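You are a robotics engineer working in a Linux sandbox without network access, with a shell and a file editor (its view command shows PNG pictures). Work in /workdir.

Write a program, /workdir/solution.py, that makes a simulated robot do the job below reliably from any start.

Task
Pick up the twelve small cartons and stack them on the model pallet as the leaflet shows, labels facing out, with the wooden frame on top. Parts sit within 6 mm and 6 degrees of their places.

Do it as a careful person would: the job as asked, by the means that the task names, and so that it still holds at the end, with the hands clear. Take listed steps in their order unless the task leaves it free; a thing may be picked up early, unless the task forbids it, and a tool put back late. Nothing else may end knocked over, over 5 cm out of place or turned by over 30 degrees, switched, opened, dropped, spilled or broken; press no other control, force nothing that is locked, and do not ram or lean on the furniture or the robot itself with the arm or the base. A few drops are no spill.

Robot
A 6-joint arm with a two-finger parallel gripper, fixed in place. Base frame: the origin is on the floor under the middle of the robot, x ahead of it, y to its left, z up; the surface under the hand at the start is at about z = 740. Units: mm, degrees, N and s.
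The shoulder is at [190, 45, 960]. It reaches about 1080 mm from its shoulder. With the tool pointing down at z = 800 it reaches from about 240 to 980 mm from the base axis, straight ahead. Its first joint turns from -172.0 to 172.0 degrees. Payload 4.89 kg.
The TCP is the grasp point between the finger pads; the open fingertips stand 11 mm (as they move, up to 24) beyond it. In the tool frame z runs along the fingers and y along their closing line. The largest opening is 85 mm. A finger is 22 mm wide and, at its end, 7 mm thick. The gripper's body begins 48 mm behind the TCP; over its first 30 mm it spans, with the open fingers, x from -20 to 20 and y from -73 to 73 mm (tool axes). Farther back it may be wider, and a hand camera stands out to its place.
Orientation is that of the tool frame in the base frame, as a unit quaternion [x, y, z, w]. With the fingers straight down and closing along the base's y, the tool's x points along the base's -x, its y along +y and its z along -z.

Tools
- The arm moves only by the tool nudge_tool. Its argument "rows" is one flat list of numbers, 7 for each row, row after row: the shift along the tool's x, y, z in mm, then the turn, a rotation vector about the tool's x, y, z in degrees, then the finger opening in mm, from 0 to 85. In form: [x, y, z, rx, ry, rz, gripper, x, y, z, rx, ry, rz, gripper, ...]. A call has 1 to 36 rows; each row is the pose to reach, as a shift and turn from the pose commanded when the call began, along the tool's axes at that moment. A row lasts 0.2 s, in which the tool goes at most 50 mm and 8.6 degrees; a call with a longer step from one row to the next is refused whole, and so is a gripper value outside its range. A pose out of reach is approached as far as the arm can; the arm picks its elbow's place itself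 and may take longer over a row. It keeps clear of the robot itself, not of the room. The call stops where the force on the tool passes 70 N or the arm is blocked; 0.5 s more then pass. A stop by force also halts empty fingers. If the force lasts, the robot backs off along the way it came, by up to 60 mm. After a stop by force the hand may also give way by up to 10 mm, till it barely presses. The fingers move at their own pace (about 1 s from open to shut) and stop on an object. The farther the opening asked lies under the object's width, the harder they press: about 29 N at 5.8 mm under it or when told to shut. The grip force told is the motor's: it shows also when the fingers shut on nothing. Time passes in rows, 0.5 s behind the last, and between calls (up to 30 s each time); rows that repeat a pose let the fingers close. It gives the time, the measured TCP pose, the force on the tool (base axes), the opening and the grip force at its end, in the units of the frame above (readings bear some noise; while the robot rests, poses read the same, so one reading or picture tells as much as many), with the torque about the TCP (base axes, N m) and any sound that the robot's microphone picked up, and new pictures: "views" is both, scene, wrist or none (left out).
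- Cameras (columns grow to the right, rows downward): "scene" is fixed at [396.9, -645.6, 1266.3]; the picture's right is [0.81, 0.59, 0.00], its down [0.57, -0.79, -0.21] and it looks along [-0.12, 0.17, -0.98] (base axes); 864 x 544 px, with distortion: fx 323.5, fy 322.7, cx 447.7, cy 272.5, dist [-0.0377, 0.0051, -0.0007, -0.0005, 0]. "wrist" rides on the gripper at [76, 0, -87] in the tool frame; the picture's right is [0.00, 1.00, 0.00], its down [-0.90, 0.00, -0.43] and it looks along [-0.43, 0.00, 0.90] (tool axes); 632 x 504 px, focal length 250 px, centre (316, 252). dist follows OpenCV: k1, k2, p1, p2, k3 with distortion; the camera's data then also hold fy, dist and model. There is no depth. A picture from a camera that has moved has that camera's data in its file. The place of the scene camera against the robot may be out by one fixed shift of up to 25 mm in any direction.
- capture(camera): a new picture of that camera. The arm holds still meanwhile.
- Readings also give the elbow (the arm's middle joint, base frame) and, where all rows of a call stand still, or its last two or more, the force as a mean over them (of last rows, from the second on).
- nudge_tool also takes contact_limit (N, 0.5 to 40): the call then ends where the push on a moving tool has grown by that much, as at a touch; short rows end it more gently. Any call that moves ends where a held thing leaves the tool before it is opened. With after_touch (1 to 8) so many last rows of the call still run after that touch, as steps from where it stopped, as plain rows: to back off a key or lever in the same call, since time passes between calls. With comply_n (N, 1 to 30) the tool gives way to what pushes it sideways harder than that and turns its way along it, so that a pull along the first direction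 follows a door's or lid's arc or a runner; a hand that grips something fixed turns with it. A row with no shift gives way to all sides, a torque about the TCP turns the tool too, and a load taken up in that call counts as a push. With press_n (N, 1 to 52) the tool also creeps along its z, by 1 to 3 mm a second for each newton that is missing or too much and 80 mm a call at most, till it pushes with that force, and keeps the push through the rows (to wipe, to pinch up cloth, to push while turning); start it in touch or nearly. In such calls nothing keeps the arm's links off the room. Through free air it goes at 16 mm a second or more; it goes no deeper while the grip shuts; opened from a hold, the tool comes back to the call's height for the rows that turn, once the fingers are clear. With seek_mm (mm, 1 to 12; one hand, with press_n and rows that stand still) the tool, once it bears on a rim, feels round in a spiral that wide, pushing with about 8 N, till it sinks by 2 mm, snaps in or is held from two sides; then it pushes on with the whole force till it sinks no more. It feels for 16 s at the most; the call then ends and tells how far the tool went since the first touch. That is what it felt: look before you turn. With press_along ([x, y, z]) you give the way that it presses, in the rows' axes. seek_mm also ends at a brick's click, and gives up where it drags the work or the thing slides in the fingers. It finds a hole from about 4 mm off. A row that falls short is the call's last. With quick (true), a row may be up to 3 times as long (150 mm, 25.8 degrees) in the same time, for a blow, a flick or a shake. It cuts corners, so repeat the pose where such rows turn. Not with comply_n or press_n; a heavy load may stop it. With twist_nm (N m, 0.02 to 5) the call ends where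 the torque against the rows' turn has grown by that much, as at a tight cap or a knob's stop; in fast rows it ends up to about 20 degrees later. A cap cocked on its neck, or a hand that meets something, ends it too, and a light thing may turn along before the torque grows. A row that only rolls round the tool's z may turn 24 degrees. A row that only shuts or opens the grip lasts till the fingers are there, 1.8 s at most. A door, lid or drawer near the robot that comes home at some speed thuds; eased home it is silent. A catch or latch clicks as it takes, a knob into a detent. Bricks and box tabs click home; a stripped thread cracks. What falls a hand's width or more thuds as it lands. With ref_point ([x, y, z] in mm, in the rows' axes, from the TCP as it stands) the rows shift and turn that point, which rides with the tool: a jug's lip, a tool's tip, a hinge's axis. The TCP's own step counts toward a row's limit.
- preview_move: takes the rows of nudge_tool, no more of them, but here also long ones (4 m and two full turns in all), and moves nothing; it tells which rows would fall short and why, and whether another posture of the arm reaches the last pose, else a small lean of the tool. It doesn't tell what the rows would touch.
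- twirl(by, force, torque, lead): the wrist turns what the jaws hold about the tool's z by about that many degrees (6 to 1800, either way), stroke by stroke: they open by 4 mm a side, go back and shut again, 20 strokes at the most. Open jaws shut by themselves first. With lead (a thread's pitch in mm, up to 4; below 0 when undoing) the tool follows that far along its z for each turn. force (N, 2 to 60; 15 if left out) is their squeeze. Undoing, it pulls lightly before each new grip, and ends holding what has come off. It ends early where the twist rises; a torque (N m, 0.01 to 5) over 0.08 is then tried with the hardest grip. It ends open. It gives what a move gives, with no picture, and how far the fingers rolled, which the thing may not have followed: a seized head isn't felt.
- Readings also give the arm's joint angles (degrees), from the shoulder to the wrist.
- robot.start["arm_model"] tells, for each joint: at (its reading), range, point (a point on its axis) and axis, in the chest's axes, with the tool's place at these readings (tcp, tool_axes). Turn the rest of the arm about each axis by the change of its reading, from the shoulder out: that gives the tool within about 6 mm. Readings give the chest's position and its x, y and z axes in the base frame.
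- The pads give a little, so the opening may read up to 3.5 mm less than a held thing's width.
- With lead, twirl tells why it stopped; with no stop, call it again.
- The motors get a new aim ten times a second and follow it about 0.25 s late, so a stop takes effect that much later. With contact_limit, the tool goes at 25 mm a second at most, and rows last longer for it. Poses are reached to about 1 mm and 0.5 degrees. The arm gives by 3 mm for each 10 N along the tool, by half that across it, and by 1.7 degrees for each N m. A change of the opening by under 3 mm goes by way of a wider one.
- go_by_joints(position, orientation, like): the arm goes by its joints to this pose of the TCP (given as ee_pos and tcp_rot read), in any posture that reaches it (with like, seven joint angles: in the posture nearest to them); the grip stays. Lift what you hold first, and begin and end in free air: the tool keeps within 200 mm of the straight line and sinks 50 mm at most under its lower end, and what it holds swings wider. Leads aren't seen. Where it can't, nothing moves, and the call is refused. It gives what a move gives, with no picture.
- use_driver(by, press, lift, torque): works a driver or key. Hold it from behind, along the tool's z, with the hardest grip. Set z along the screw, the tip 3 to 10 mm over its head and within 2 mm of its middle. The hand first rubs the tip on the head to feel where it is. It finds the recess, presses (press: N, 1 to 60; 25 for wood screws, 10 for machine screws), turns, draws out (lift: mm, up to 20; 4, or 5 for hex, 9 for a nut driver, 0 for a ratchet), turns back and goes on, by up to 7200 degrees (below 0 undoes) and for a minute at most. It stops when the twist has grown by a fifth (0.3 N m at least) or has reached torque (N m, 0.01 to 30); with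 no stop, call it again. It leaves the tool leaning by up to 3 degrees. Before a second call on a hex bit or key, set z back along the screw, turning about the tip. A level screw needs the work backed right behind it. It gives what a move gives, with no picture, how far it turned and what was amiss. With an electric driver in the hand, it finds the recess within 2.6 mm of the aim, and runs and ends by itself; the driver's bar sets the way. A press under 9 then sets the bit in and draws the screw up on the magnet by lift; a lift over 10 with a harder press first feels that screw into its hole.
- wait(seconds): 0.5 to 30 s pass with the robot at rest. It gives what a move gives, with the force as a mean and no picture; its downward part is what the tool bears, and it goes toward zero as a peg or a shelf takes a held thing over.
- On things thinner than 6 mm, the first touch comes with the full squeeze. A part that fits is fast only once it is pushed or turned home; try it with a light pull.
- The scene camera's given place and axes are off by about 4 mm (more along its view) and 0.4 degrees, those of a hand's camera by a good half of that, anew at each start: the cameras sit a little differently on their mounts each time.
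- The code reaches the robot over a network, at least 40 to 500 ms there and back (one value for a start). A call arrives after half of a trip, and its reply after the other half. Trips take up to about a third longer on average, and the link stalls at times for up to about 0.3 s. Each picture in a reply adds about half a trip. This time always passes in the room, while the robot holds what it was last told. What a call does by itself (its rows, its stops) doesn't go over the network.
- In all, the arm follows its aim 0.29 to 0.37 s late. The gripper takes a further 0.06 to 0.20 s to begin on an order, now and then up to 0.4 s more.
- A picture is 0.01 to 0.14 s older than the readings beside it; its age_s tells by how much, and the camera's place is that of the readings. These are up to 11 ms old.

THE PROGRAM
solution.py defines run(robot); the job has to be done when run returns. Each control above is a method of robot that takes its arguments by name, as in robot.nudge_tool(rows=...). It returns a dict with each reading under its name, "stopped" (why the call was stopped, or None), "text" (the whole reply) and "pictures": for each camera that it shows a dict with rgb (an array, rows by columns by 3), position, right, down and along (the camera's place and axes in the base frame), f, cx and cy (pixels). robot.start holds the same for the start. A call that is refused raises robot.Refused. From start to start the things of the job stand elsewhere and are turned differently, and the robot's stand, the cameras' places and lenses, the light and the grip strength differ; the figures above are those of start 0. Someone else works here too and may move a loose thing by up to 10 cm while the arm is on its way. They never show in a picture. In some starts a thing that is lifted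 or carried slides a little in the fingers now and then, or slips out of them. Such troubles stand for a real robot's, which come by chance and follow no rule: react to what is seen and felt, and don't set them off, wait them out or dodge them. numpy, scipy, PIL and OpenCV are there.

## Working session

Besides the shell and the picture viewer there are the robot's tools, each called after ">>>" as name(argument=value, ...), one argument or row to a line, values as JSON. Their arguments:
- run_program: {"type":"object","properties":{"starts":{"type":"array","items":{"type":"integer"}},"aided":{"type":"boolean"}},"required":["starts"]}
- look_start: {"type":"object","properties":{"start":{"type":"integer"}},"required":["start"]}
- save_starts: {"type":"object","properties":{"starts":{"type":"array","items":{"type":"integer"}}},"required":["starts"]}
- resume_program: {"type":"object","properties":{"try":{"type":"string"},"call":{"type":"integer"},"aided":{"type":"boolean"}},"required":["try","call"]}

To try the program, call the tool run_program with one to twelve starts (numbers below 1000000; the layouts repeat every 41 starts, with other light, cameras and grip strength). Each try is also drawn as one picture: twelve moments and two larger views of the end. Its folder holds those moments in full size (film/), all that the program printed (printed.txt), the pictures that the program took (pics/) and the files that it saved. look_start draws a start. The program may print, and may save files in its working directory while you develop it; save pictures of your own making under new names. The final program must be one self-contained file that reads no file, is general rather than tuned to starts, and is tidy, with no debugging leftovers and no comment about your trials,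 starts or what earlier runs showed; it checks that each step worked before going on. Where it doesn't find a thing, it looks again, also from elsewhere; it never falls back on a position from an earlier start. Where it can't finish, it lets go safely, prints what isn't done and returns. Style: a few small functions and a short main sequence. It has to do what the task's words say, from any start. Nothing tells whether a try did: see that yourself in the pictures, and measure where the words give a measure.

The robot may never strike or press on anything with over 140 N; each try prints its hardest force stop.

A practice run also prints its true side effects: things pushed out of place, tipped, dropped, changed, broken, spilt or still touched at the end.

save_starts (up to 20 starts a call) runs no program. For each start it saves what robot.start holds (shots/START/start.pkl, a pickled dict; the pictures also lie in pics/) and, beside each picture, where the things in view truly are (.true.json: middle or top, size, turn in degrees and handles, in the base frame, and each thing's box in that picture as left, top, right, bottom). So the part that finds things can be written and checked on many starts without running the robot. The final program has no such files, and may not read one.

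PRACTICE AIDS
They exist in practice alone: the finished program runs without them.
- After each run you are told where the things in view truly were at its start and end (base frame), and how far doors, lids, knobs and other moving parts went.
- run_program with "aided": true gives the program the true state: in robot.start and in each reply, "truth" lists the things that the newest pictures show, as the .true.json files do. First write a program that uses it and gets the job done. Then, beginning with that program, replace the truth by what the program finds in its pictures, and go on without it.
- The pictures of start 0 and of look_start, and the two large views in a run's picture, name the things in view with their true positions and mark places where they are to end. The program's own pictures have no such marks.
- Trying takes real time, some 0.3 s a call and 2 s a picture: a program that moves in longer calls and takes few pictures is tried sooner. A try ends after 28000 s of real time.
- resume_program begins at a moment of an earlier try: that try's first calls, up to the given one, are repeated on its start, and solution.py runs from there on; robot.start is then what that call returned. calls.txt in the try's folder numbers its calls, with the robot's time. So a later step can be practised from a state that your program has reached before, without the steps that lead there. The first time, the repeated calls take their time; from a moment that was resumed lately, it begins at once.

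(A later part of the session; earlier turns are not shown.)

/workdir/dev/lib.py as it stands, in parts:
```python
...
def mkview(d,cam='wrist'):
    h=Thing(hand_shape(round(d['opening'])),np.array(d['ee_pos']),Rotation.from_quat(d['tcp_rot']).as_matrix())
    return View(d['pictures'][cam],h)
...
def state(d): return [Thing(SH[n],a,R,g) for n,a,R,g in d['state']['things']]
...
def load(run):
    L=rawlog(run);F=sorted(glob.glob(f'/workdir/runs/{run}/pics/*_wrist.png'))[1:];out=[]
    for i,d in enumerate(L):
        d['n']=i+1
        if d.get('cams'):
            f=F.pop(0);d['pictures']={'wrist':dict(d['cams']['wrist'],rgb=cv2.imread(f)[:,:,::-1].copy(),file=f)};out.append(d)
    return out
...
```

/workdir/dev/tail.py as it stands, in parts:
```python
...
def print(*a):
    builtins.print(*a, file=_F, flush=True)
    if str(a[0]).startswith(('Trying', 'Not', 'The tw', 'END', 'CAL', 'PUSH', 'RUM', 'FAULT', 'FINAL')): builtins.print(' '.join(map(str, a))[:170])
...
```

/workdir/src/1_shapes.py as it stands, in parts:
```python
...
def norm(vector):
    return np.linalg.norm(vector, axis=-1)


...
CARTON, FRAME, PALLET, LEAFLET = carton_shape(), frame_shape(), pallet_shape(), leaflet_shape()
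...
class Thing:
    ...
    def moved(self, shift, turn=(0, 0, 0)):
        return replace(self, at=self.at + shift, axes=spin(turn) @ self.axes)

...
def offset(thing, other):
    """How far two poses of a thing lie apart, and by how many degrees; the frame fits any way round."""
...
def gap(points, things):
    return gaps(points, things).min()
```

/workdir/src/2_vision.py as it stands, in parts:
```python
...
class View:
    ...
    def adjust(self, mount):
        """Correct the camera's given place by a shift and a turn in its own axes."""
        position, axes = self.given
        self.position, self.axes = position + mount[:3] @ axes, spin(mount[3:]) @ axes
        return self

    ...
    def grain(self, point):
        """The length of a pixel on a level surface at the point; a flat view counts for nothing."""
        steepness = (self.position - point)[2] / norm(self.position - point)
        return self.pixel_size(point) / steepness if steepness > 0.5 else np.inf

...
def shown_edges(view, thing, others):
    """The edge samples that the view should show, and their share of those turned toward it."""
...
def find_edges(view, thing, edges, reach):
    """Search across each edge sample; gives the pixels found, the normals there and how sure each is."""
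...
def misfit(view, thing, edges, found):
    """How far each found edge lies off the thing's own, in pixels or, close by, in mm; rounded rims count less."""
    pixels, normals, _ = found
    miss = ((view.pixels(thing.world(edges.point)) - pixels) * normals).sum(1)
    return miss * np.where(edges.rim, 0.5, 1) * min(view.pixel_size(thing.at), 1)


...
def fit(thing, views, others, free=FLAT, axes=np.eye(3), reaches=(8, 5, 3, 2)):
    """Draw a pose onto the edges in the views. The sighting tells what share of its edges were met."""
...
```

View /workdir/runs/013_start31/film.png

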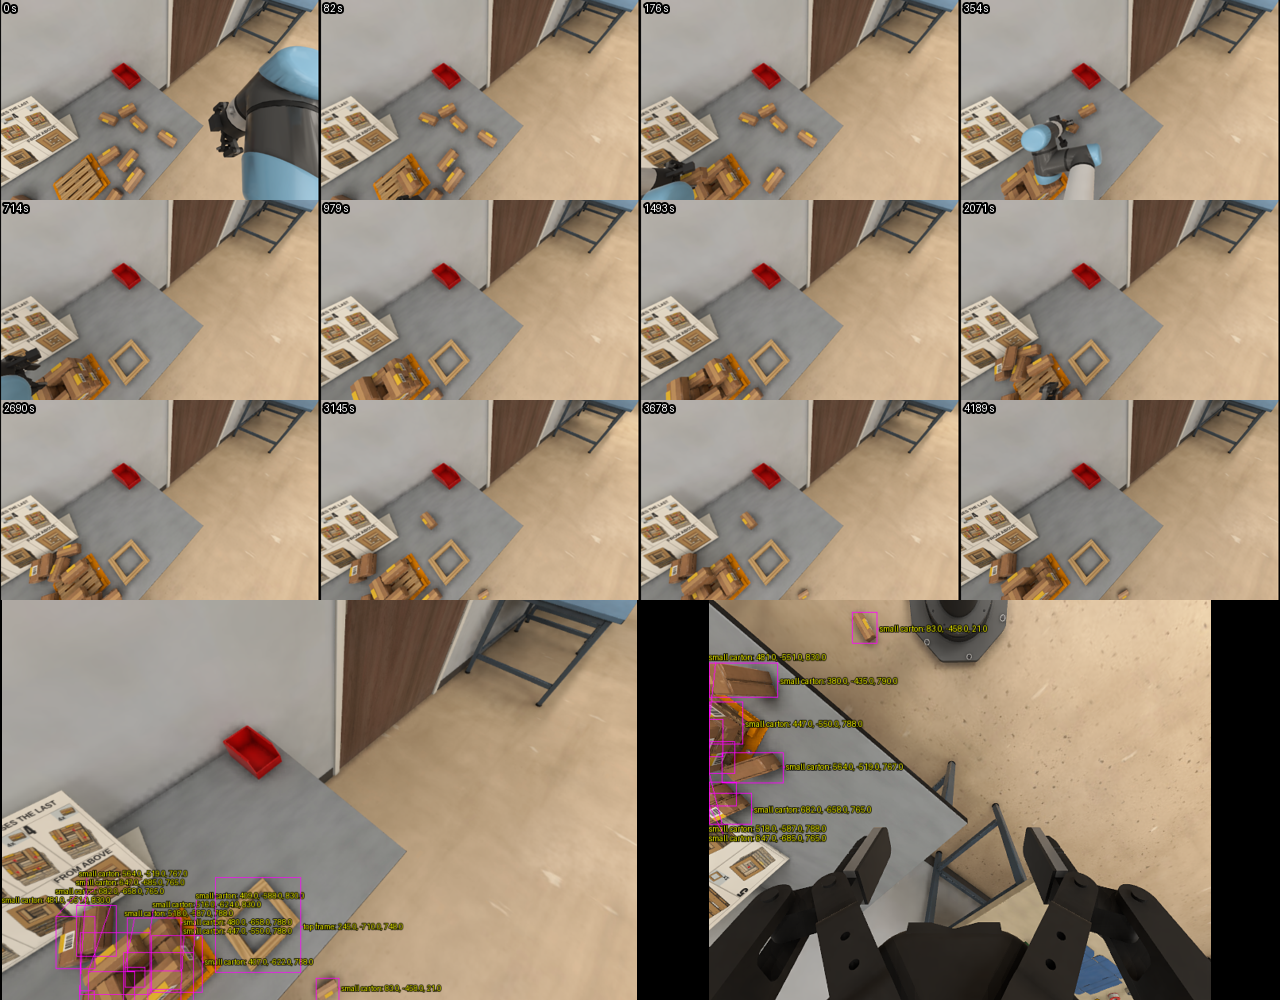

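```bash
cd /workdir && for r in runs/012* runs/013*; do [ $r = runs/013_start31 ] && continue; echo "== $r"; grep -E "LOST|MOVED|False|Trying|  #|RUMM" $r/debug.txt | grep -v "Trying anew: stopped" | sed 's/the commanded pose is now the measured one//; s/the held thing left the tool;//' | cut -c1-200; done
```

```text
== runs/012_start0
  # 43 83.4 put/put/visit [233.5, -647.0, 846.6] 40.7 [-0.1, 0.5, 0.3] ['stopped in row 1:  ']
  # 127 245.0 put/put/visit [398.8, -165.6, 843.2] 40.6 [-0.4, 0.2, 0.5] ['stopped in row 1:  ']
  # 170 327.5 put/put/visit [42.2, -716.8, 847.8] 39.7 [0.3, 0.1, 0.0] ['stopped in row 1:  ']
  # 210 403.1 put/put/visit [226.6, -696.9, 945.8] 40.6 [0.9, 0.3, 0.7] ['heard: thud', 'stopped in row 10:  ']
  # 239 461.2 put/put/visit [340.7, -671.7, 911.7] 40.4 [-0.1, 0.5, 0.2] ['heard: thud', 'stopped in row 16:  ']
== runs/012_start4
  put 32 False
  put 45 False
  put 58 False
  # 140 281.5 put/put/visit [386.5, -839.1, 844.5] 40.4 [-0.3, 0.6, -1.4] ['stopped in row 2:  ']
== runs/013_start18
Trying anew: the fingers did not close on the carton
  put 106 False
  # 146 291.9 put/put/visit [465.4, -552.2, 924.0] 39.5 [-0.7, 0.8, 0.1] ['heard: thud', 'stopped in row 12:  ']
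  # 223 447.2 put/put/visit [905.7, -259.2, 841.2] 13.4 [-0.3, -0.7, -0.7] ['stopped in row 1:  ']
== runs/013_start19
  # 43 98.4 put/put/visit [336.1, -508.7, 845.9] 39.6 [-0.3, 0.9, 1.2] ['stopped in row 1:  ']
== runs/013_start2
Trying anew: the fingers met something on their way down
  look 53 LOST carton[ 463.6 -719.7  759.4] NEW carton[ 406.2 -672.   759.4] err [ 1.2 -1.  -1.6] -0.1 tilt 0/0 
  # 113 214.8 put/put/visit [603.7, -308.5, 906.9] 39.6 [0.2, -0.7, 0.2] ['heard: thud', 'stopped in row 8:  ']
== runs/013_start23
  # 28 78.3 put/put/visit [606.2, -536.7, 854.5] 40.4 [0.8, 0.0, -0.3] ['stopped in row 10:  ']
RUMMAGE 37 3 15s (array([ 657.8, -576. ,  764.6]), [0.0, 0.26, 0.97], 'err [-0.2 -2.  -3.4] 0.1 tilt 18/15')
  # 155 411.3 put/put/visit [301.9, -542.9, 846.0] 40.5 [-0.2, 0.6, 0.3] ['stopped in row 1:  ']
== runs/013_start28
== runs/013_start3
  put 31 False
  put 45 False
  put 58 False
  put 98 False
  put 111 False
  # 112 233.2 put/put/visit [419.7, -526.6, 905.9] 40.4 [0.6, 1.2, -0.5] ['heard: thud', 'stopped in row 11:  ']
  # 141 296.8 put/put/visit [473.4, -620.9, 896.3] 38.6 [0.3, 0.4, 0.3] ['heard: thud']
  # 142 297.6 put/put/visit [473.5, -620.8, 896.4] 43.2 [-0.5, 0.3, -0.4] ['stopped in row 1:  ']
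  look 151 LOST carton[ 515.2 -480.5  827.8]  
RUMMAGE 151 3 15s (array([ 515.8, -481. ,  827.8]), [0.0, 0.03, 1.0], 'err [ 0.8 -1.  -2.2] -0.3 tilt 0/2')
  # 184 398.0 put/put/visit [441.7, -549.0, 947.7] 41.0 [0.0, -0.8, -0.1] ['heard: thud', 'stopped in row 20:  ']
== runs/013_start32
  look 64 LOST carton[ 721.9 -335.6  758.9] NEW carton[ 724.4 -392.4  758.9] err [-0.6 -0.4 -2.1] -0.4 tilt 0/0 
  # 165 338.2 put/put/visit [166.1, -646.3, 843.9] 40.4 [-0.7, -0.6, 0.4] ['stopped in row 1:  ']
== runs/013_start33
== runs/013_start6
  put 94 False
  # 150 340.3 put/put/visit [541.9, -425.3, 928.3] 40.3 [-0.4, -1.6, 0.0] ['heard: thud', 'stopped in row 11:  ']
  # 179 405.8 put/put/visit [524.6, -549.0, 948.5] 40.5 [-0.2, -0.8, 1.5] ['heard: thud', 'stopped in row 15:  ']
== runs/013_start8
  # 145 305.5 put/put/visit [308.6, -562.2, 950.5] 40.6 [0.5, -1.0, -0.2] ['heard: thud', 'stopped in row 18:  ']
  # 200 414.0 put/put/visit [828.9, -203.6, 842.6] 13.5 [0.2, 0.0, -0.6] ['stopped in row 1:  ']
== runs/013_start9
  put 25 False
  put 38 False
  put 38 False
  put 51 False
  put 90 False
```

```bash
cd /workdir && cat > dev/t8.py <<'E'
# match of things that truly are there, in every empty-hand view
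import sys; sys.path.insert(0,'/workdir/dev')
from lib import *
out=[]
for run in sys.argv[2:]:
    for d in load(run):
        st=d['state']
        if st['held'] or not st['homes'] or (run=='013_start31' and d['n']>211): continue
        v=mkview(d).adjust(st['mount']);T=state(d);tru=[x for x in d['truth']]
        for t in T:
            if t.shape not in (CARTON,FRAME) or v.grain(t.at)>3: continue
            O=[o for o in T if o is not t];s=fit(t,[v],O)
            if s.shown<.3: continue
            near=min([norm(np.array(x['centre'])-t.at) for x in tru if x['name'] in('small carton','top frame')] or [99])
            e,_=shown_edges(v,s.thing,O);f=find_edges(v,s.thing,e,0);m=misfit(v,s.thing,e,f);met=f[2]*(abs(m)<1.1)
            out.append(dict(run=run,n=d['n'],shape=t.shape.name,at=t.at,near=near,match=s.match,shown=s.shown,grain=v.grain(t.at),buried=gap(t.moved(15*Z).skin,O)<-6,load=t.at[2]>st['table']+35,off=offset(t,s.thing),ch=[(int((e.channel==c).sum()),float(met[e.channel==c].sum())) for c in range(3)],steep=(v.position-t.at)[2]/norm(v.position-t.at)))
pickle.dump(out,open(sys.argv[1],'wb'))
E
R=($(ls runs | grep -E '^01[23]')); (python dev/t8.py dev/o1.pkl ${R[@]:0:7} & python dev/t8.py dev/o2.pkl ${R[@]:7}; wait); cat > dev/t9.py <<'E'
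import pickle,numpy as np
np.set_printoptions(precision=2,suppress=True,linewidth=160)
D=pickle.load(open('dev/o1.pkl','rb'))+pickle.load(open('dev/o2.pkl','rb'))
D=[d for d in D if d['shown']>=.6]
for name,f in [('loose',lambda d:not d['load']),('load open',lambda d:d['load'] and not d['buried']),('buried',lambda d:d['buried'])]:
  for lo,hi in((0,1.1),(1.1,1.6),(1.6,3)):
    S=[d for d in D if f(d) and d['near']<8 and lo<=d['grain']<hi]
    if S: print(name,lo,hi,len(S),np.percentile([d['match'] for d in S],[0,1,5,25,50]), 'off',np.percentile([d['off'][0] for d in S if d['match']>.62],[50,95,100]))
for d in D:
    if d['match']<.5 or d['near']>=8: print(d['run'],d['n'],d['shape'],d['at'].round(),'near %.0f m%.2f s%.2f g%.1f st%.2f'%(d['near'],d['match'],d['shown'],d['grain'],d['steep']),'B'*int(d['buried']),['%d/%d'%(b,a) for a,b in d['ch']])
E
python dev/t9.py
```

```text
loose 0 1.1 259 [0.   0.04 0.76 0.93 0.97] off [0.63 4.58 6.22]
loose 1.1 1.6 126 [0.06 0.63 0.78 0.86 0.92] off [0.65 4.81 7.64]
loose 1.6 3 164 [0.   0.46 0.79 0.91 0.95] off [0.77 4.55 7.32]
load open 0 1.1 353 [0.   0.01 0.79 0.86 0.95] off [0.55 1.72 2.31]
load open 1.1 1.6 157 [0.   0.   0.7  0.84 0.95] off [0.44 0.89 1.49]
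load open 1.6 3 37 [0.38 0.54 0.84 0.94 0.96] off [0.58 1.25 2.  ]
buried 0 1.1 3 [0.07 0.09 0.16 0.52 0.97] off [0.26 0.38 0.4 ]
buried 1.1 1.6 3 [0.96 0.96 0.96 0.97 0.97] off [0.72 0.82 0.84]
buried 1.6 3 4 [0.87 0.87 0.88 0.92 0.95] off [0.66 2.91 3.29]
013_start2 53 carton [ 464. -720.  759.] near 76 m0.04 s0.94 g0.7 st0.95  ['0/39', '0/40', '9/29']
013_start2 55 carton [ 349. -895.  759.] near 8 m0.86 s0.80 g2.2 st0.55  ['30/37', '25/26', '35/35']
013_start3 151 carton [ 515. -480.  828.] near 2 m0.38 s0.66 g2.1 st0.66  ['6/6', '0/9', '33/37']
013_start31 85 carton [ 697. -520.  760.] near 1 m0.00 s0.94 g2.3 st0.67  ['0/41', '0/38', '0/37']
013_start31 85 carton [ 409. -622.  787.] near 2 m0.03 s0.94 g1.0 st0.95  ['0/10', '0/40', '5/29']
013_start31 85 carton [ 447. -550.  787.] near 2 m0.04 s0.74 g1.2 st0.87  ['0/5', '0/40', '6/29']
013_start31 85 carton [ 519. -622.  829.] near 2 m0.07 s0.96 g0.9 st0.92  ['3/13', '0/40', '7/29']
013_start31 87 carton [ 697. -520.  760.] near 1 m0.05 s0.78 g0.8 st0.92  ['0/21', '0/40', '9/29']
013_start31 98 carton [ 409. -623.  787.] near 2 m0.01 s0.90 g1.2 st0.87  ['0/8', '0/40', '1/29']
013_start31 98 carton [ 447. -550.  787.] near 2 m0.07 s0.62 g1.0 st0.97 B ['0/0', '0/18', '5/16']
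013_start31 98 carton [ 519. -624.  829.] near 2 m0.00 s0.72 g1.3 st0.77  ['0/18', '0/40', '0/22']
013_start31 98 carton [ 482. -550.  829.] near 1 m0.01 s1.00 g0.9 st0.93  ['0/0', '0/40', '0/29']
013_start31 100 carton [ 207. -628.  760.] near 2 m0.05 s0.68 g0.8 st0.92  ['2/9', '0/40', '5/29']
013_start31 112 carton [ 483. -550.  829.] near 1 m0.00 s0.69 g1.3 st0.76  ['0/14', '0/40', '0/22']
013_start31 112 carton [ 409. -587.  829.] near 3 m0.01 s1.00 g0.9 st0.93  ['0/0', '0/40', '1/29']
013_start31 114 carton [ 490. -332.  760.] near 2 m0.00 s1.00 g0.8 st0.95  ['0/46', '0/40', '0/29']
013_start31 126 carton [ 519. -624.  829.] near 2 m0.01 s0.78 g0.9 st0.92  ['0/0', '0/40', '1/29']
013_start31 126 carton [ 408. -587.  829.] near 2 m0.01 s0.67 g1.1 st0.83  ['0/11', '0/40', '1/20']
013_start31 126 carton [ 446. -660.  829.] near 2 m0.00 s1.00 g0.8 st0.97  ['0/0', '0/40', '0/29']
013_start31 128 carton [ 216. -892.  760.] near 9 m0.02 s0.71 g0.8 st0.93  ['1/13', '0/40', '3/29']
013_start31 140 carton [ 483. -550.  829.] near 1 m0.01 s0.93 g1.2 st0.88  ['0/16', '0/40', '2/29']
013_start31 140 carton [ 409. -622.  871.] near 3 m0.02 s1.00 g0.8 st0.94  ['0/2', '0/40', '3/29']
013_start31 142 carton [  50. -809.  760.] near 7 m0.40 s0.75 g0.8 st0.92  ['13/17', '11/40', '20/29']
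013_start31 153 carton [ 519. -624.  829.] near 2 m0.06 s0.90 g1.2 st0.87  ['5/16', '0/40', '4/29']
013_start31 153 carton [ 409. -620.  871.] near 1 m0.00 s0.70 g1.2 st0.77  ['0/16', '0/40', '0/22']
013_start31 153 carton [ 446. -550.  871.] near 2 m0.11 s0.88 g0.9 st0.93  ['1/3', '3/40', '5/29']
013_start31 155 carton [ 394. -923.  760.] near 9 m0.10 s0.71 g0.9 st0.83  ['5/14', '0/27', '11/37']
013_start31 155 carton [ 291. -985.  760.] near 2 m0.06 s0.86 g1.4 st0.67  ['0/29', '0/40', '12/37']
013_start31 162 carton [ 292. -986.  760.] near 2 m0.06 s0.76 g1.8 st0.59  ['3/17', '0/40', '7/37']
013_start31 164 carton [ 385. -886.  760.] near 2 m0.05 s0.80 g0.8 st0.97  ['3/23', '0/40', '6/29']
013_start31 175 carton [ 519. -587.  871.] near 2 m0.12 s1.00 g0.8 st0.98  ['0/0', '0/40', '17/29']
013_start31 177 carton [ 292. -986.  760.] near 2 m0.03 s0.68 g0.9 st0.83  ['2/9', '0/40', '2/29']
013_start31 186 carton [ 262. -865.  760.] near 2 m0.07 s0.78 g0.9 st0.87  ['3/19', '0/40', '11/37']
013_start31 197 carton [ 446. -550.  871.] near 2 m0.00 s0.87 g1.0 st0.84  ['0/12', '0/40', '0/29']
013_start31 197 carton [ 520. -589.  871.] near 2 m0.02 s0.98 g0.8 st0.98  ['0/0', '0/27', '2/29']
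013_start31 197 carton [ 482. -660.  871.] near 2 m0.00 s0.82 g1.0 st0.87  ['0/16', '0/40', '0/29']
013_start31 199 frame [ 723. -218.  747.] near 4 m0.01 s0.75 g1.0 st0.88  ['1/99', '0/0', '0/0']
013_start32 64 carton [ 722. -336.  759.] near 57 m0.03 s0.90 g0.8 st0.96  ['0/26', '0/40', '5/29']
```

```bash
cd /workdir && ls runs/013_start31/pics | wc -l; cat > dev/calls.py <<'E'
import sys,pickle,numpy as np
np.set_printoptions(precision=1,suppress=True,linewidth=200)
L=pickle.load(open(f'/workdir/runs/{sys.argv[1]}/log.pkl','rb'))
for r in sys.argv[2:]:
  a,b=map(int,r.split('-'))
  for i in range(a,b+1):
    d=L[i-1];A=d['args'];rows=np.array(A.get('rows',[])).reshape(-1,7)
    print(i,d['time_s'],d['tag'],np.array(d['ee_pos']),d['opening'],np.array(d['force']),len(rows),rows[-1] if len(rows) else '',{k:v for k,v in A.items() if k!='rows'},(d.get('stopped') or '')[:60] if len(rows) else '')
E
python dev/calls.py 013_start9 21-31 35-44; grep -B1 -A3 "put 25\|put 38" runs/013_start9/debug.txt | cut -c1-200; grep -B3 -A6 "did not close" runs/013_start18/debug.txt | cut -c1-200;  grep -B3 -A4 "met something" runs/013_start2/debug.txt | cut -c1-200
```

```text
1146
21 47.1 approach/visit [ 437.3 -387.2  847.3] 68.3 [ 0.1 -0.3 -0.1] 0  {'camera': 'wrist'} 
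22 49.1 pick [ 437.7 -385.4  823.7] 68.3 [ 0.1  0.5 -0.5] 2 [ 0.8  3.  24.8 -0.2  0.1  0.3 68. ] {} 
23 52.2 pick [ 438.3 -383.1  772. ] 68.3 [ 0.4 -1.2 -0.3] 12 [ 0.2  1.3 51.2 -0.2  0.1 -0.2 68. ] {'contact_limit': 8} 
24 53.7 pick/grip [ 438.3 -383.1  772.2] 49.3 [-0.2  0.8  0.3] 1 [ 0.  0.  0.  0.  0.  0. 40.] {} 
25 55.0 pick/rise [ 437.5 -384.5  847.3] 49.3 [ 0.3 -0.4 -0.7] 3 [  0.1   0.4 -75.    0.3   0.    0.   40. ] {} 
26 58.8 put/put/visit [ 586.9 -402.   860.7] 49.3 [ 1.1 -0.6 -1.1] 14 [-136.1   63.1  -14.1    0.5    0.1  -77.    40. ] {} 
27 58.8 put/put/visit [ 586.9 -402.   860.7] 49.3 [ 1.1 -0.6 -1.1] 0  {'camera': 'wrist'} 
28 62.2 put/put [ 586.2 -403.4  809.7] 49.3 [ 0.3  0.9 -0.4] 13 [ 0.7  0.  51.4 -0.2  0.7  0.3 40. ] {'contact_limit': 3} 
29 65.2 put/put [ 586.7 -408.   799.7] 49.3 [-0.4 -0.7 -0.4] 17 [ 3.2 -3.7 18.4 -0.1  0.  -0.2 40. ] {'contact_limit': 2} stopped in row 12: the force on the tool changed by as much 
30 66.4 put/put/grip [ 586.7 -408.   799.7] 62.4 [-0.4 -0.5  1.3] 1 [ 0.  0.  0.  0.  0.  0. 62.] {} 
31 67.7 put/put/rise [ 586.3 -410.   880.2] 62.4 [ 0.1 -0.9 -0.4] 3 [  1.3  -0.2 -80.   -0.1  -0.   -0.   62. ] {} 
35 72.3 pick [ 437.3 -554.7  822.5] 59.5 [ 0.5 -0.4 -0.2] 2 [ 0.7 -2.2 25.8  0.1  0.1  0.6 59. ] {} 
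36 75.5 pick [ 438.3 -555.3  771.1] 59.5 [ 0.2 -0.1 -0.2] 12 [ 0.3 -0.4 50.   0.1  0.1  0.  59. ] {'contact_limit': 8} 
37 76.8 pick/grip [ 437.2 -555.4  771.4] 49.4 [-0.6 -0.9  0.5] 1 [ 0.  0.  0.  0.  0.  0. 40.] {} 
38 78.2 pick/rise [ 436.4 -555.   846.8] 49.4 [-0.5 -0.4 -0.9] 3 [ -0.1   0.1 -75.    0.1  -0.   -0.   40. ] {} 
39 80.5 put/put/visit [ 622.7 -523.5  859.4] 49.4 [ 0.  -0.1 -0.8] 8 [-132.4 -133.1  -13.7    0.1   -0.     9.4   40. ] {} 
40 80.5 put/put/visit [ 622.7 -523.5  859.4] 49.4 [ 0.  -0.1 -0.8] 0  {'camera': 'wrist'} 
41 83.9 put/put [ 621.4 -525.7  808.4] 49.4 [-0.2  0.4 -0.8] 13 [ 1.7  0.5 51.2 -0.1  0.1 -0.1 40. ] {'contact_limit': 3} 
42 87.0 put/put [ 621.2 -519.1  798.6] 49.4 [0.4 0.5 0.2] 17 [-4.6  5.  18.2 -0.1  0.1 -0.1 40. ] {'contact_limit': 2} stopped in row 12: the force on the tool changed by as much 
43 88.2 put/put/grip [ 621.2 -519.2  798.6] 62.4 [-0.7  0.5  0.5] 1 [ 0.  0.  0.  0.  0.  0. 62.] {} 
44 89.5 put/put/rise [ 620.6 -519.   878.3] 62.4 [-0.3  0.7  0. ] 3 [  0.4  -0.  -80.   -0.   -0.   -0.   62. ] {} 
PICK 21 47.1 carton [ 438.2 -384.3  772.5  147.9    0. ] 68 [ 0.  0. 13.] err [ 0.2 -1.3 -1.5] -0.1 tilt 0/0
  put 25 False
  held 27 [ 0.5 -0.7  1.1] 0.9 err [ 0.4 -0.5 -2.2] 0.2 tilt 0/1
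  put 32 True seen off [-0.2  0.2  0. ] 0.2 grain 0.8 place err [-0.3 -1.1 -1.5] -0.0 tilt 0/0
PICK 34 70.5 carton [ 437.4 -555.1  772.5  234.4    0. ] 59 [ 0.  0. 13.] err [ 0.4 -1.1 -1.5] 0.4 tilt 0/0
  put 38 False
  put 38 False
  held 40 [-0.5 -0.6  0.8] 0.4 err [-0.3 -0.4 -2.3] -0.1 tilt 0/0
  put 45 True seen off [-0.1 -0.5  0. ] 0.0 grain 0.8 place err [-0.  -0.9 -1.5] -0.0 tilt 0/0
PICK 47 92.8 carton [ 545.5 -293.9  772.5  247.4    0. ] 68 [-20.  -0.  13.] err [ 0.2 -1.4 -1.5] 0.4 tilt 0/0
  held 40 [-0.5 -0.7  0.7] 0.9 err [ 0.8 -1.  -2.6] -0.3 tilt 0/1
  put 45 True seen off [-0.3 -0.4  0. ] 0.6 grain 0.8 place err [-0.2 -0.5 -2.4] -1.1 tilt 0/0
PICK 48 104.1 carton [ 435.6 -638.4  771.6   34.2    0. ] 68 [ 0.  0. 13.] err [ 0.6 -1.4 -2.4] 0.2 tilt 0/0
Trying anew: the fingers did not close on the carton
  look 55  NEW carton[ 414.  -716.9  758.6] err [-0.  -0.9 -2.4] -0.3 tilt 0/0 
PICK 62 132.3 carton [ 380.7 -574.6  771.6  221.9    0. ] 68 [ 0.  0. 13.] err [ 0.7 -0.6 -2.4] -0.1 tilt 0/0
  held 68 [-1.1 -0.7  0.2] 1.0 err [-0.1 -1.  -2.9] -0.4 tilt 0/1
  put 73 True seen off [0.7 0.  0. ] 0.7 grain 0.9 place err [-0.7 -0.8 -2.4] -1.1 tilt 0/0
PICK 75 157.0 carton [ 794.  -460.6  771.6  222.1    0. ] 68 [20.  0. 13.] err [ 0.1 -1.  -2.4] 0.1 tilt 0/0
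  held 81 [-0.5 -0.5  0.3] 1.1 err [-0.1 -0.9 -2.7] -0.3 tilt 0/1
  held 40 [-1.2  0.6  1.2] 1.0 err [-0.7 -0.6 -2.2] 0.0 tilt 0/1
  put 45 True seen off [0.7 0.5 0. ] 0.3 grain 0.8 place err [-0.  -1.2 -1.6] -0.1 tilt 0/0
PICK 47 92.3 carton [ 463.6 -719.7  772.4    3.8    0. ] 68 [ 0.  0. 13.] err [ 0.6 -0.7 -1.6] -0.2 tilt 0/0
Trying anew: the fingers met something on their way down
  look 53 LOST carton[ 463.6 -719.7  759.4] NEW carton[ 406.2 -672.   759.4] err [ 1.2 -1.  -1.6] -0.1 tilt 0/0 
PICK 55 102.5 carton [ 405.7 -671.8  772.4    1.     0. ] 68 [ 0.  0. 13.] err [ 0.7 -0.8 -1.6] -0.0 tilt 0/0
  held 61 [-1.3 -0.4  0.6] 0.6 err [ 0.  -1.2 -1.8] -0.2 tilt 0/1
  put 66 True seen off [ 0.5 -0.1  0. ] 0.0 grain 0.8 place err [-0.5 -0.5 -1.6] -0.1 tilt 0/0
```

```bash
cd /workdir && cat > dev/slips.py <<'E'
import sys,pickle,glob,numpy as np
np.set_printoptions(precision=0,suppress=True,linewidth=200)
for f in sorted(sum([glob.glob(f'/workdir/runs/{r}*/log.pkl') for r in sys.argv[1:]],[])):
    L=pickle.load(open(f,'rb'));pal=None
    for i,d in enumerate(L):
        if 'left the tool' in (d.get('stopped') or '') and 'rows' in d['args']:
            j=max(k for k in range(i) if L[k]['tag'].endswith('pick/grip'));p=np.array(L[j]['ee_pos'])
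            pal=[t[1] for t in d['state']['things'] if t[0]=='pallet'][0];known=np.array([t[1] for t in d['state']['things']])
            land=[]
            for e in L[i:i+14]:
                if e.get('cams'): land+=[x for x in e.get('truth',[]) if x['name'] in('small carton','top frame') and np.linalg.norm(known-x['centre'],axis=1).min()>7]
                if land: break
            print(f.split('/')[-2],i+1,'dt %.1f'%(d['time_s']-L[j]['time_s']),'pick',(p-pal)[:2],'stop',np.array(d['ee_pos'])-pal,[(str(np.array(x['centre'])-pal),'from pick %.0f'%np.linalg.norm((x['centre']-p)[:2]),x['tilt']) for x in land[:3]])
E
python dev/slips.py 012 013
```

```text
012_start0 43 dt 2.2 pick [-123. -148.] stop [-124. -147.   82.] [('[-123. -144.   -4.]', 'from pick 3', 0)]
012_start0 127 dt 2.3 pick [ 42. 335.] stop [ 42. 334.  78.] [('[ 40. 335.  -4.]', 'from pick 2', 0)]
012_start0 170 dt 2.1 pick [-315. -216.] stop [-315. -217.   83.] [('[-311. -216.   -4.]', 'from pick 4', 0)]
012_start0 210 dt 4.2 pick [-235. -314.] stop [-131. -197.  181.] [('[-219. -295.   -4.]', 'from pick 25', 0)]
012_start0 239 dt 5.1 pick [-132. -442.] stop [ -16. -172.  147.] [('[ -70. -251.   -4.]', 'from pick 200', 0)]
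012_start4 140 dt 2.3 pick [-111. -271.] stop [-111. -270.   80.] [('[ -97. -298.   -4.]', 'from pick 30', 0)]
013_start18 146 dt 4.2 pick [-281. -194.] stop [-104.  -53.  159.] [('[-185. -121.   -4.]', 'from pick 120', 0)]
013_start18 223 dt 2.3 pick [336. 240.] stop [336. 240.  77.] [('[301. 285. -17.]', 'from pick 57', 0)]
013_start19 43 dt 2.4 pick [-162.   61.] stop [-163.   61.   81.] [('[-163.   63.   -3.]', 'from pick 2', 0)]
013_start2 113 dt 3.8 pick [168. 260.] stop [105. 191. 141.] [('[167. 259.  -4.]', 'from pick 1', 0)]
013_start23 28 dt 4.7 pick [154. -61.] stop [ 38. -37.  89.] [('[ 89. -74.   3.]', 'from pick 66', 18)]
013_start23 155 dt 3.2 pick [-267.  -43.] stop [-267.  -43.   81.] [('[-277.  -47.   -4.]', 'from pick 11', 0)]
013_start3 112 dt 4.3 pick [-241.  -15.] stop [-150.  -27.  141.] [('[-226.  -33.   -4.]', 'from pick 23', 0)]
013_start3 142 dt 7.7 pick [-196. -235.] stop [ -96. -121.  132.] [('[ -97. -115.   -2.]', 'from pick 156', 2)]
013_start3 184 dt 6.3 pick [-307. -227.] stop [-128.  -50.  183.] [('[-180.  -96.   -4.]', 'from pick 183', 0)]
013_start31 406 dt 15.5 pick [57. 17.] stop [202. 102.  70.] [('[ 54. -19.  64.]', 'from pick 36', 0), ('[-18.  55.  22.]', 'from pick 84', 0), ('[167. 124.  -5.]', 'from pick 154', 0)]
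013_start31 456 dt 13.3 pick [-76.   7.] stop [ 84.  -6. 167.] [('[ 61. -17.  64.]', 'from pick 140', 0), ('[-17.  55.  22.]', 'from pick 76', 0), ('[ 60.  18. 106.]', 'from pick 137', 0)]
013_start32 165 dt 2.6 pick [-403. -146.] stop [-402. -148.   79.] [('[-397. -146.   -4.]', 'from pick 6', 0)]
013_start6 150 dt 4.5 pick [166. 407.] stop [  7. 108. 163.] [('[ 92. 270.  -4.]', 'from pick 155', 0)]
013_start6 179 dt 5.7 pick [-418. -212.] stop [-10. -16. 184.] [('[-164.  -94.   -4.]', 'from pick 279', 0)]
013_start8 145 dt 6.0 pick [-262. -243.] stop [-119.  -64.  185.] [('[-162. -116.   -4.]', 'from pick 162', 0)]
013_start8 200 dt 2.5 pick [400. 293.] stop [401. 294.  77.] [('[350. 303. -17.]', 'from pick 51', 0)]
```

```bash
cd /workdir && sed -n 110,260p runs/013_start31/debug.txt | sed 's/the commanded pose is now the measured one//; s/the held thing left the tool;//' | grep -v "^  look.*LOST carton[^N]*$" | cut -c1-190 | head -90; python dev/calls.py 013_start31 540-546 635-640
```

```text
PICK 586 1515.5 carton [ 448.  -660.5  840.9  -45.     0. ] 68 [ 0.  0. 13.] err [ 1.  -0.5 -2.1] -0.0 tilt 0/1
Trying anew: the fingers met something on their way down
RUMMAGE 598 3 21s (array([ 443. , -554.3,  852.9]), [-0.56, 0.03, 0.83], 'err [ 1.  -0.3 -2.1] -0.4 tilt 34/34')
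  look 601  NEW carton[ 632.4 -480.9  759.7] err [ 1.4  0.1 -1.3] -0.4 tilt 0/0 
PICK 629 1640.9 carton [ 442.9 -554.4  865.9  221.5    0. ] 68 [ 0.  0. 13.] err [ 0.9 -0.4 -2.1] -0.5 tilt 34/34
Trying anew: the arm fell short
  look 641 LOST carton[ 447.8 -660.3  827.9] NEW carton[ 631.9 -481.1  759.7] err [ 0.9 -0.1 -1.3] -0.3 tilt 0/0 
RUMMAGE 646 3 23s (array([ 414.6, -692.7,  827.9]), [0.01, 0.01, 1.0], 'err [ 1.6  0.3 -2.1] 0.0 tilt 0/1')
PICK 677 1785.1 carton [ 414.6 -693.   840.9  116.1    0. ] 68 [ 0.  0. 13.] err [ 1.6  0.  -2.1] 0.1 tilt 0/1
  held 683 [-0.6  1.   0.4] 0.6 err [ 2.  -0.1 -2.1] -0.3 tilt 1/0
  put 685 False
  held 687 [ 1.  -0.2  0.3] 0.1 err [ 0.6 -0.3 -2.9] 0.3 tilt 1/0
  put 689 False
Trying anew: the arm fell short
RUMMAGE 701 3 23s (array([ 397.6, -637.8,  785.4]), [0.0, -0.0, 1.0], 'err [ 0.6  0.2 -2.6] 0.3 tilt 0/0')
PICK 732 1941.1 carton [ 398.1 -638.3  798.4  124.1    0. ] 68 [ 0.  0. 13.] err [ 1.1 -0.3 -2.6] 0.1 tilt 0/0
  held 738 [-0.   0.8 -0.1] 0.4 err [ 0.9  0.4 -2.4] -0.2 tilt 0/0
  put 740 False
  held 742 [ 1.3 -0.6  0.5] 0.1 err [ 0.1 -0.3 -3.1] -0.1 tilt 1/0
  put 744 False
  held 746 [ 0.5 -1.2 -0.2] 0.8 err [ 0.6  0.5 -3. ] 0.1 tilt 1/1
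  put 748 False
  held 751 [-1.5  0.7 -0.6] 0.7 err [ 0.6 -0.1 -1.8] -0.2 tilt 0/1
  put 753 False
  held 755 [-0.4  1.4  0.4] 0.0 err [ 1.3  0.2 -2.2] -0.0 tilt 0/0
  put 757 False
  held 759 [ 1.  -0.4  0.3] 0.0 err [ 0.2  0.1 -3.1] 0.0 tilt 1/0
  put 761 False
  held 763 [ 0.3 -1.8 -0.1] 0.6 err [ 1.1 -0.3 -2.7] 0.3 tilt 1/1
  put 765 False
  held 768 [-1.2  0.6 -0.3] 0.7 err [ 1.3  0.5 -2.4] -0.1 tilt 0/0
  put 770 False
  held 772 [ 2.2  0.5 -2.2] 11.5 err [ 0.5  0.3 -1.8] 0.1 tilt 12/11
  put 774 False
  held 777 [ 0.  -0.  -8.2] 14.7 err [ 1.  -0.1 -3.2] 0.0 tilt 15/15
  put 779 False
  put 779 False
  put 779 False
  put 779 False
  put 779 False
  put 779 False
  put 779 False
  put 779 False
  put 779 False
Trying anew: no way is free
RUMMAGE 789 3 12s (array([ 448.9, -549.6,  786.2]), [-0.02, 0.0, 1.0], 'err [ 1.9  0.4 -1.8] 0.4 tilt 0/1')
  look 796  NEW carton[ 565.5 -746.7  759.7] err [ 0.5  1.3 -1.3] -0.4 tilt 0/0 
PICK 820 2167.0 carton [ 565.6 -747.5  772.7  197.2    0. ] 68 [ 0.  0. 13.] err [ 0.6  0.5 -1.3] -0.8 tilt 0/0
Trying anew: the fingers met something on their way down
RUMMAGE 831 3 19s (array([ 464.9, -684.4,  785.7]), [-0.01, -0.02, 1.0], 'err [ 0.9 -0.4 -2.3] 0.3 tilt 0/1')
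PICK 862 2292.6 carton [ 464.7 -684.4  798.7  213.3    0. ] 68 [ 0.  0. 13.] err [ 0.7 -0.4 -2.3] 0.2 tilt 0/1
  put 866 False
  held 869 [-4.9 -1.   5.9] 3.4 err [-3.3  5.2 -7.6] 0.3 tilt 0/3
  put 871 False
  held 874 [ 4.9  0.6 -5.8] 2.6 err [ 0.9  0.4 -1.8] -0.1 tilt 3/3
  put 879 True seen off [-0.8  1.4  0. ] 0.2 grain 0.9 place err [ 1.6 -1.6 -1.3] -0.1 tilt 0/0
RUMMAGE 886 3 17s (array([ 569.6, -665.2,  774.8]), [0.26, 0.11, 0.96], 'err [ 1.6  0.8 -2.2] -0.3 tilt 18/16')
PICK 917 2456.2 carton [ 573.4 -684.4  782.7  104.4    0. ] 68 [19.3  0.6  7.9] err [ 1.2  0.5 -2.2] -0.3 tilt 18/16
Trying anew: the fingers met something on their way down
RUMMAGE 928 3 23s
PICK 959 2585.5 carton [ 573.9 -684.5  782.7  284.6    0. ] 68 [-19.3  -0.6   7.9] err [ 1.6  0.3 -2.2] -0.1 tilt 18/16
Trying anew: the fingers met something on their way down
RUMMAGE 970 3 23s (array([ 556.7, -569.1,  789.3]), [0.44, 0.9, 0.03], 'err [ -7.3 -50.1  22.3] 114.6 tilt 92/88')
PICK 1001 2719.6 carton [ 574.7 -689.4  779.1  284.6   22. ] 59 [-24.   -0.9  -5. ] err [ 1.4  0.2 -2.2] -0.1 tilt 18/16
  put 1005 False
  put 1005 False
  put 1005 False
  put 1005 False
  # 1006 2732.4 put/put/visit [281.0, -559.2, 847.1] 49.3 [-3.5, 1.6, 25.9] ['heard: thud']
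  held 1007 [-0.8  0.4 -2. ] 7.6 err [ 1.  -0.5 -3. ] 0.2 tilt 10/9
  put 1009 False
  held 1012 [ 3.9 -0.   1.4] 12.2 err [ 0.3  0.6 -4.6] -0.1 tilt 14/12
  put 1014 False
  put 1014 False
  put 1014 False
  put 1014 False
  held 1016 [ 1.1 -1.2  1.4] 3.9 err [ 2.8 -0.3 -5.1] -0.9 tilt 3/4
  put 1021 True seen off [-0.4  0.2  0. ] 0.2 grain 0.8 place err [ 1.8 -0.9 -1.3] 0.0 tilt 0/0
RUMMAGE 1029 3 16s (array([ 683.6, -658.6,  763.7]), [0.02, -1.0, -0.0], 'err [ 1.6 -0.6 -1.3] -0.0 tilt 90/90')
PICK 1061 2880.7 carton [ 582.  -745.9  772.3   18.9   15. ] 59 [-19.3  -0.    7.8] err [ 1.3  0.7 -1.3] -0.1 tilt 0/0
  held 1067 [-1.6 -0.5  2.6] 2.6 err [ 0.5 -0.1 -3. ] 0.2 tilt 2/2
  put 1069 False
  held 1072 [-1.1  1.1  0.9] 2.0 err [ 0.4 -0.4 -3.9] -0.1 tilt 0/2
  put 1077 True seen off [0.3 0.2 0. ] 0.1 grain 0.9 place err [ 0.8 -0.1 -1.3] -0.1 tilt 0/0
RUMMAGE 1084 3 11s (array([ 650.1, -683.3,  762.1]), [0.04, -0.04, -1.0], 'err [ 3.1  1.7 -2.9] 178.9 tilt 90/177')
  look 1087   MOVED [ 645.9 -669.8  762.1][-4.2 13.5  0. ]
  look 1091   MOVED [ 651.1 -682.3  762.1][  5.2 -12.5   0. ]
PICK 1115 3025.6 carton [ 401.6 -435.1  772.7  179.6    0. ] 68 [20. -0. 13.] err [ 0.6  0.  -1.3] -0.4 tilt 0/0
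  held 1121 [-0.9  0.5  1.2] 1.2 err [ 1.9 -0.5 -2.7] -0.2 tilt 0/1
  put 1123 False
540 1386.5 pick [ 423.9 -571.7  892.9] 68.2 [-0.7  0.6  0. ] 2 [-2.1 -3.  23.6  0.1  0.1 -0.  68. ] {} 
541 1389.8 pick [ 423.9 -572.3  840.2] 68.2 [ 0.2 -1.  -0.2] 12 [ 0.9  0.  51.2  0.1  0.1 -0.  68. ] {'contact_limit': 8} 
542 1392.1 pick/grip [ 423.8 -572.2  840.7] 48.7 [ 0.4 -0.8 -0.1] 1 [ 0.  0.  0.  0.  0.  0. 40.] {} 
543 1393.6 pick/rise [ 424.8 -572.7  915.1] 48.7 [-0.3 -0.4 -1.2] 3 [  0.3  -0.4 -75.   -0.3   0.   -0.   40. ] {} 
544 1395.6 put/put/visit [ 460.1 -533.7  879.7] 49.2 [-6.1 -3.5 35.8] 5 [-55.9   4.6  54.2   0.3   0.    0.   40. ] {} 
545 1396.8 let_go [ 461.4 -533.2  878.2] 48.7 [-0.1  1.1  0. ] 26 [ -0.8   2.  121.   -1.   -0.   -0.   40. ] {'contact_limit': 3} stopped in row 2: the force on the tool changed by as much a
546 1398.3 let_go/grip [ 461.1 -533.8  878.2] 61.2 [-0.2  0.   0.3] 1 [ 0.   0.   0.   0.   0.   0.  60.7] {} 
635 1659.8 put/put/visit [ 399.6 -616.4  876.9] 49.4 [ 3.  5. 28.] 17 [-40.8  -6.4  21.9 -50.2   9.1  99.6  40. ] {} 
636 1661.2 let_go [ 399.5 -617.   874.5] 49.4 [-0.4 -0.1 -1. ] 25 [-69.6  -1.2  95.6   0.5   0.    0.3  40. ] {'contact_limit': 3} stopped in row 2: the force on the tool changed by as much a
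637 1662.6 let_go/grip [ 399.7 -616.8  874.9] 61.0 [-0.6 -0.7 -0.4] 1 [ 0.   0.   0.   0.   0.   0.  61.4] {} 
638 1664.2 let_go/rise [ 398.9 -617.6  949.7] 61.0 [ 0.2 -0.3 -0.1] 3 [ 44.2   0.7 -60.6   0.4  -0.    0.3  61.4] {} 
639 1669.7 search/visit [ 399.4 -614.4  986.7] 85.1 [ 0.   0.5 -0.6] 23 [  20.4   -1.5  -31.3   50.7   -9.8 -149.3   85. ] {} 
640 1671.2 search/visit [ 398.5 -615.4  988.9] 85.1 [ 0.1 -0.4  0.4] 3 [-0.4 -1.1 -2.  -0.1 -1.7 -7.  85. ] {} 
```

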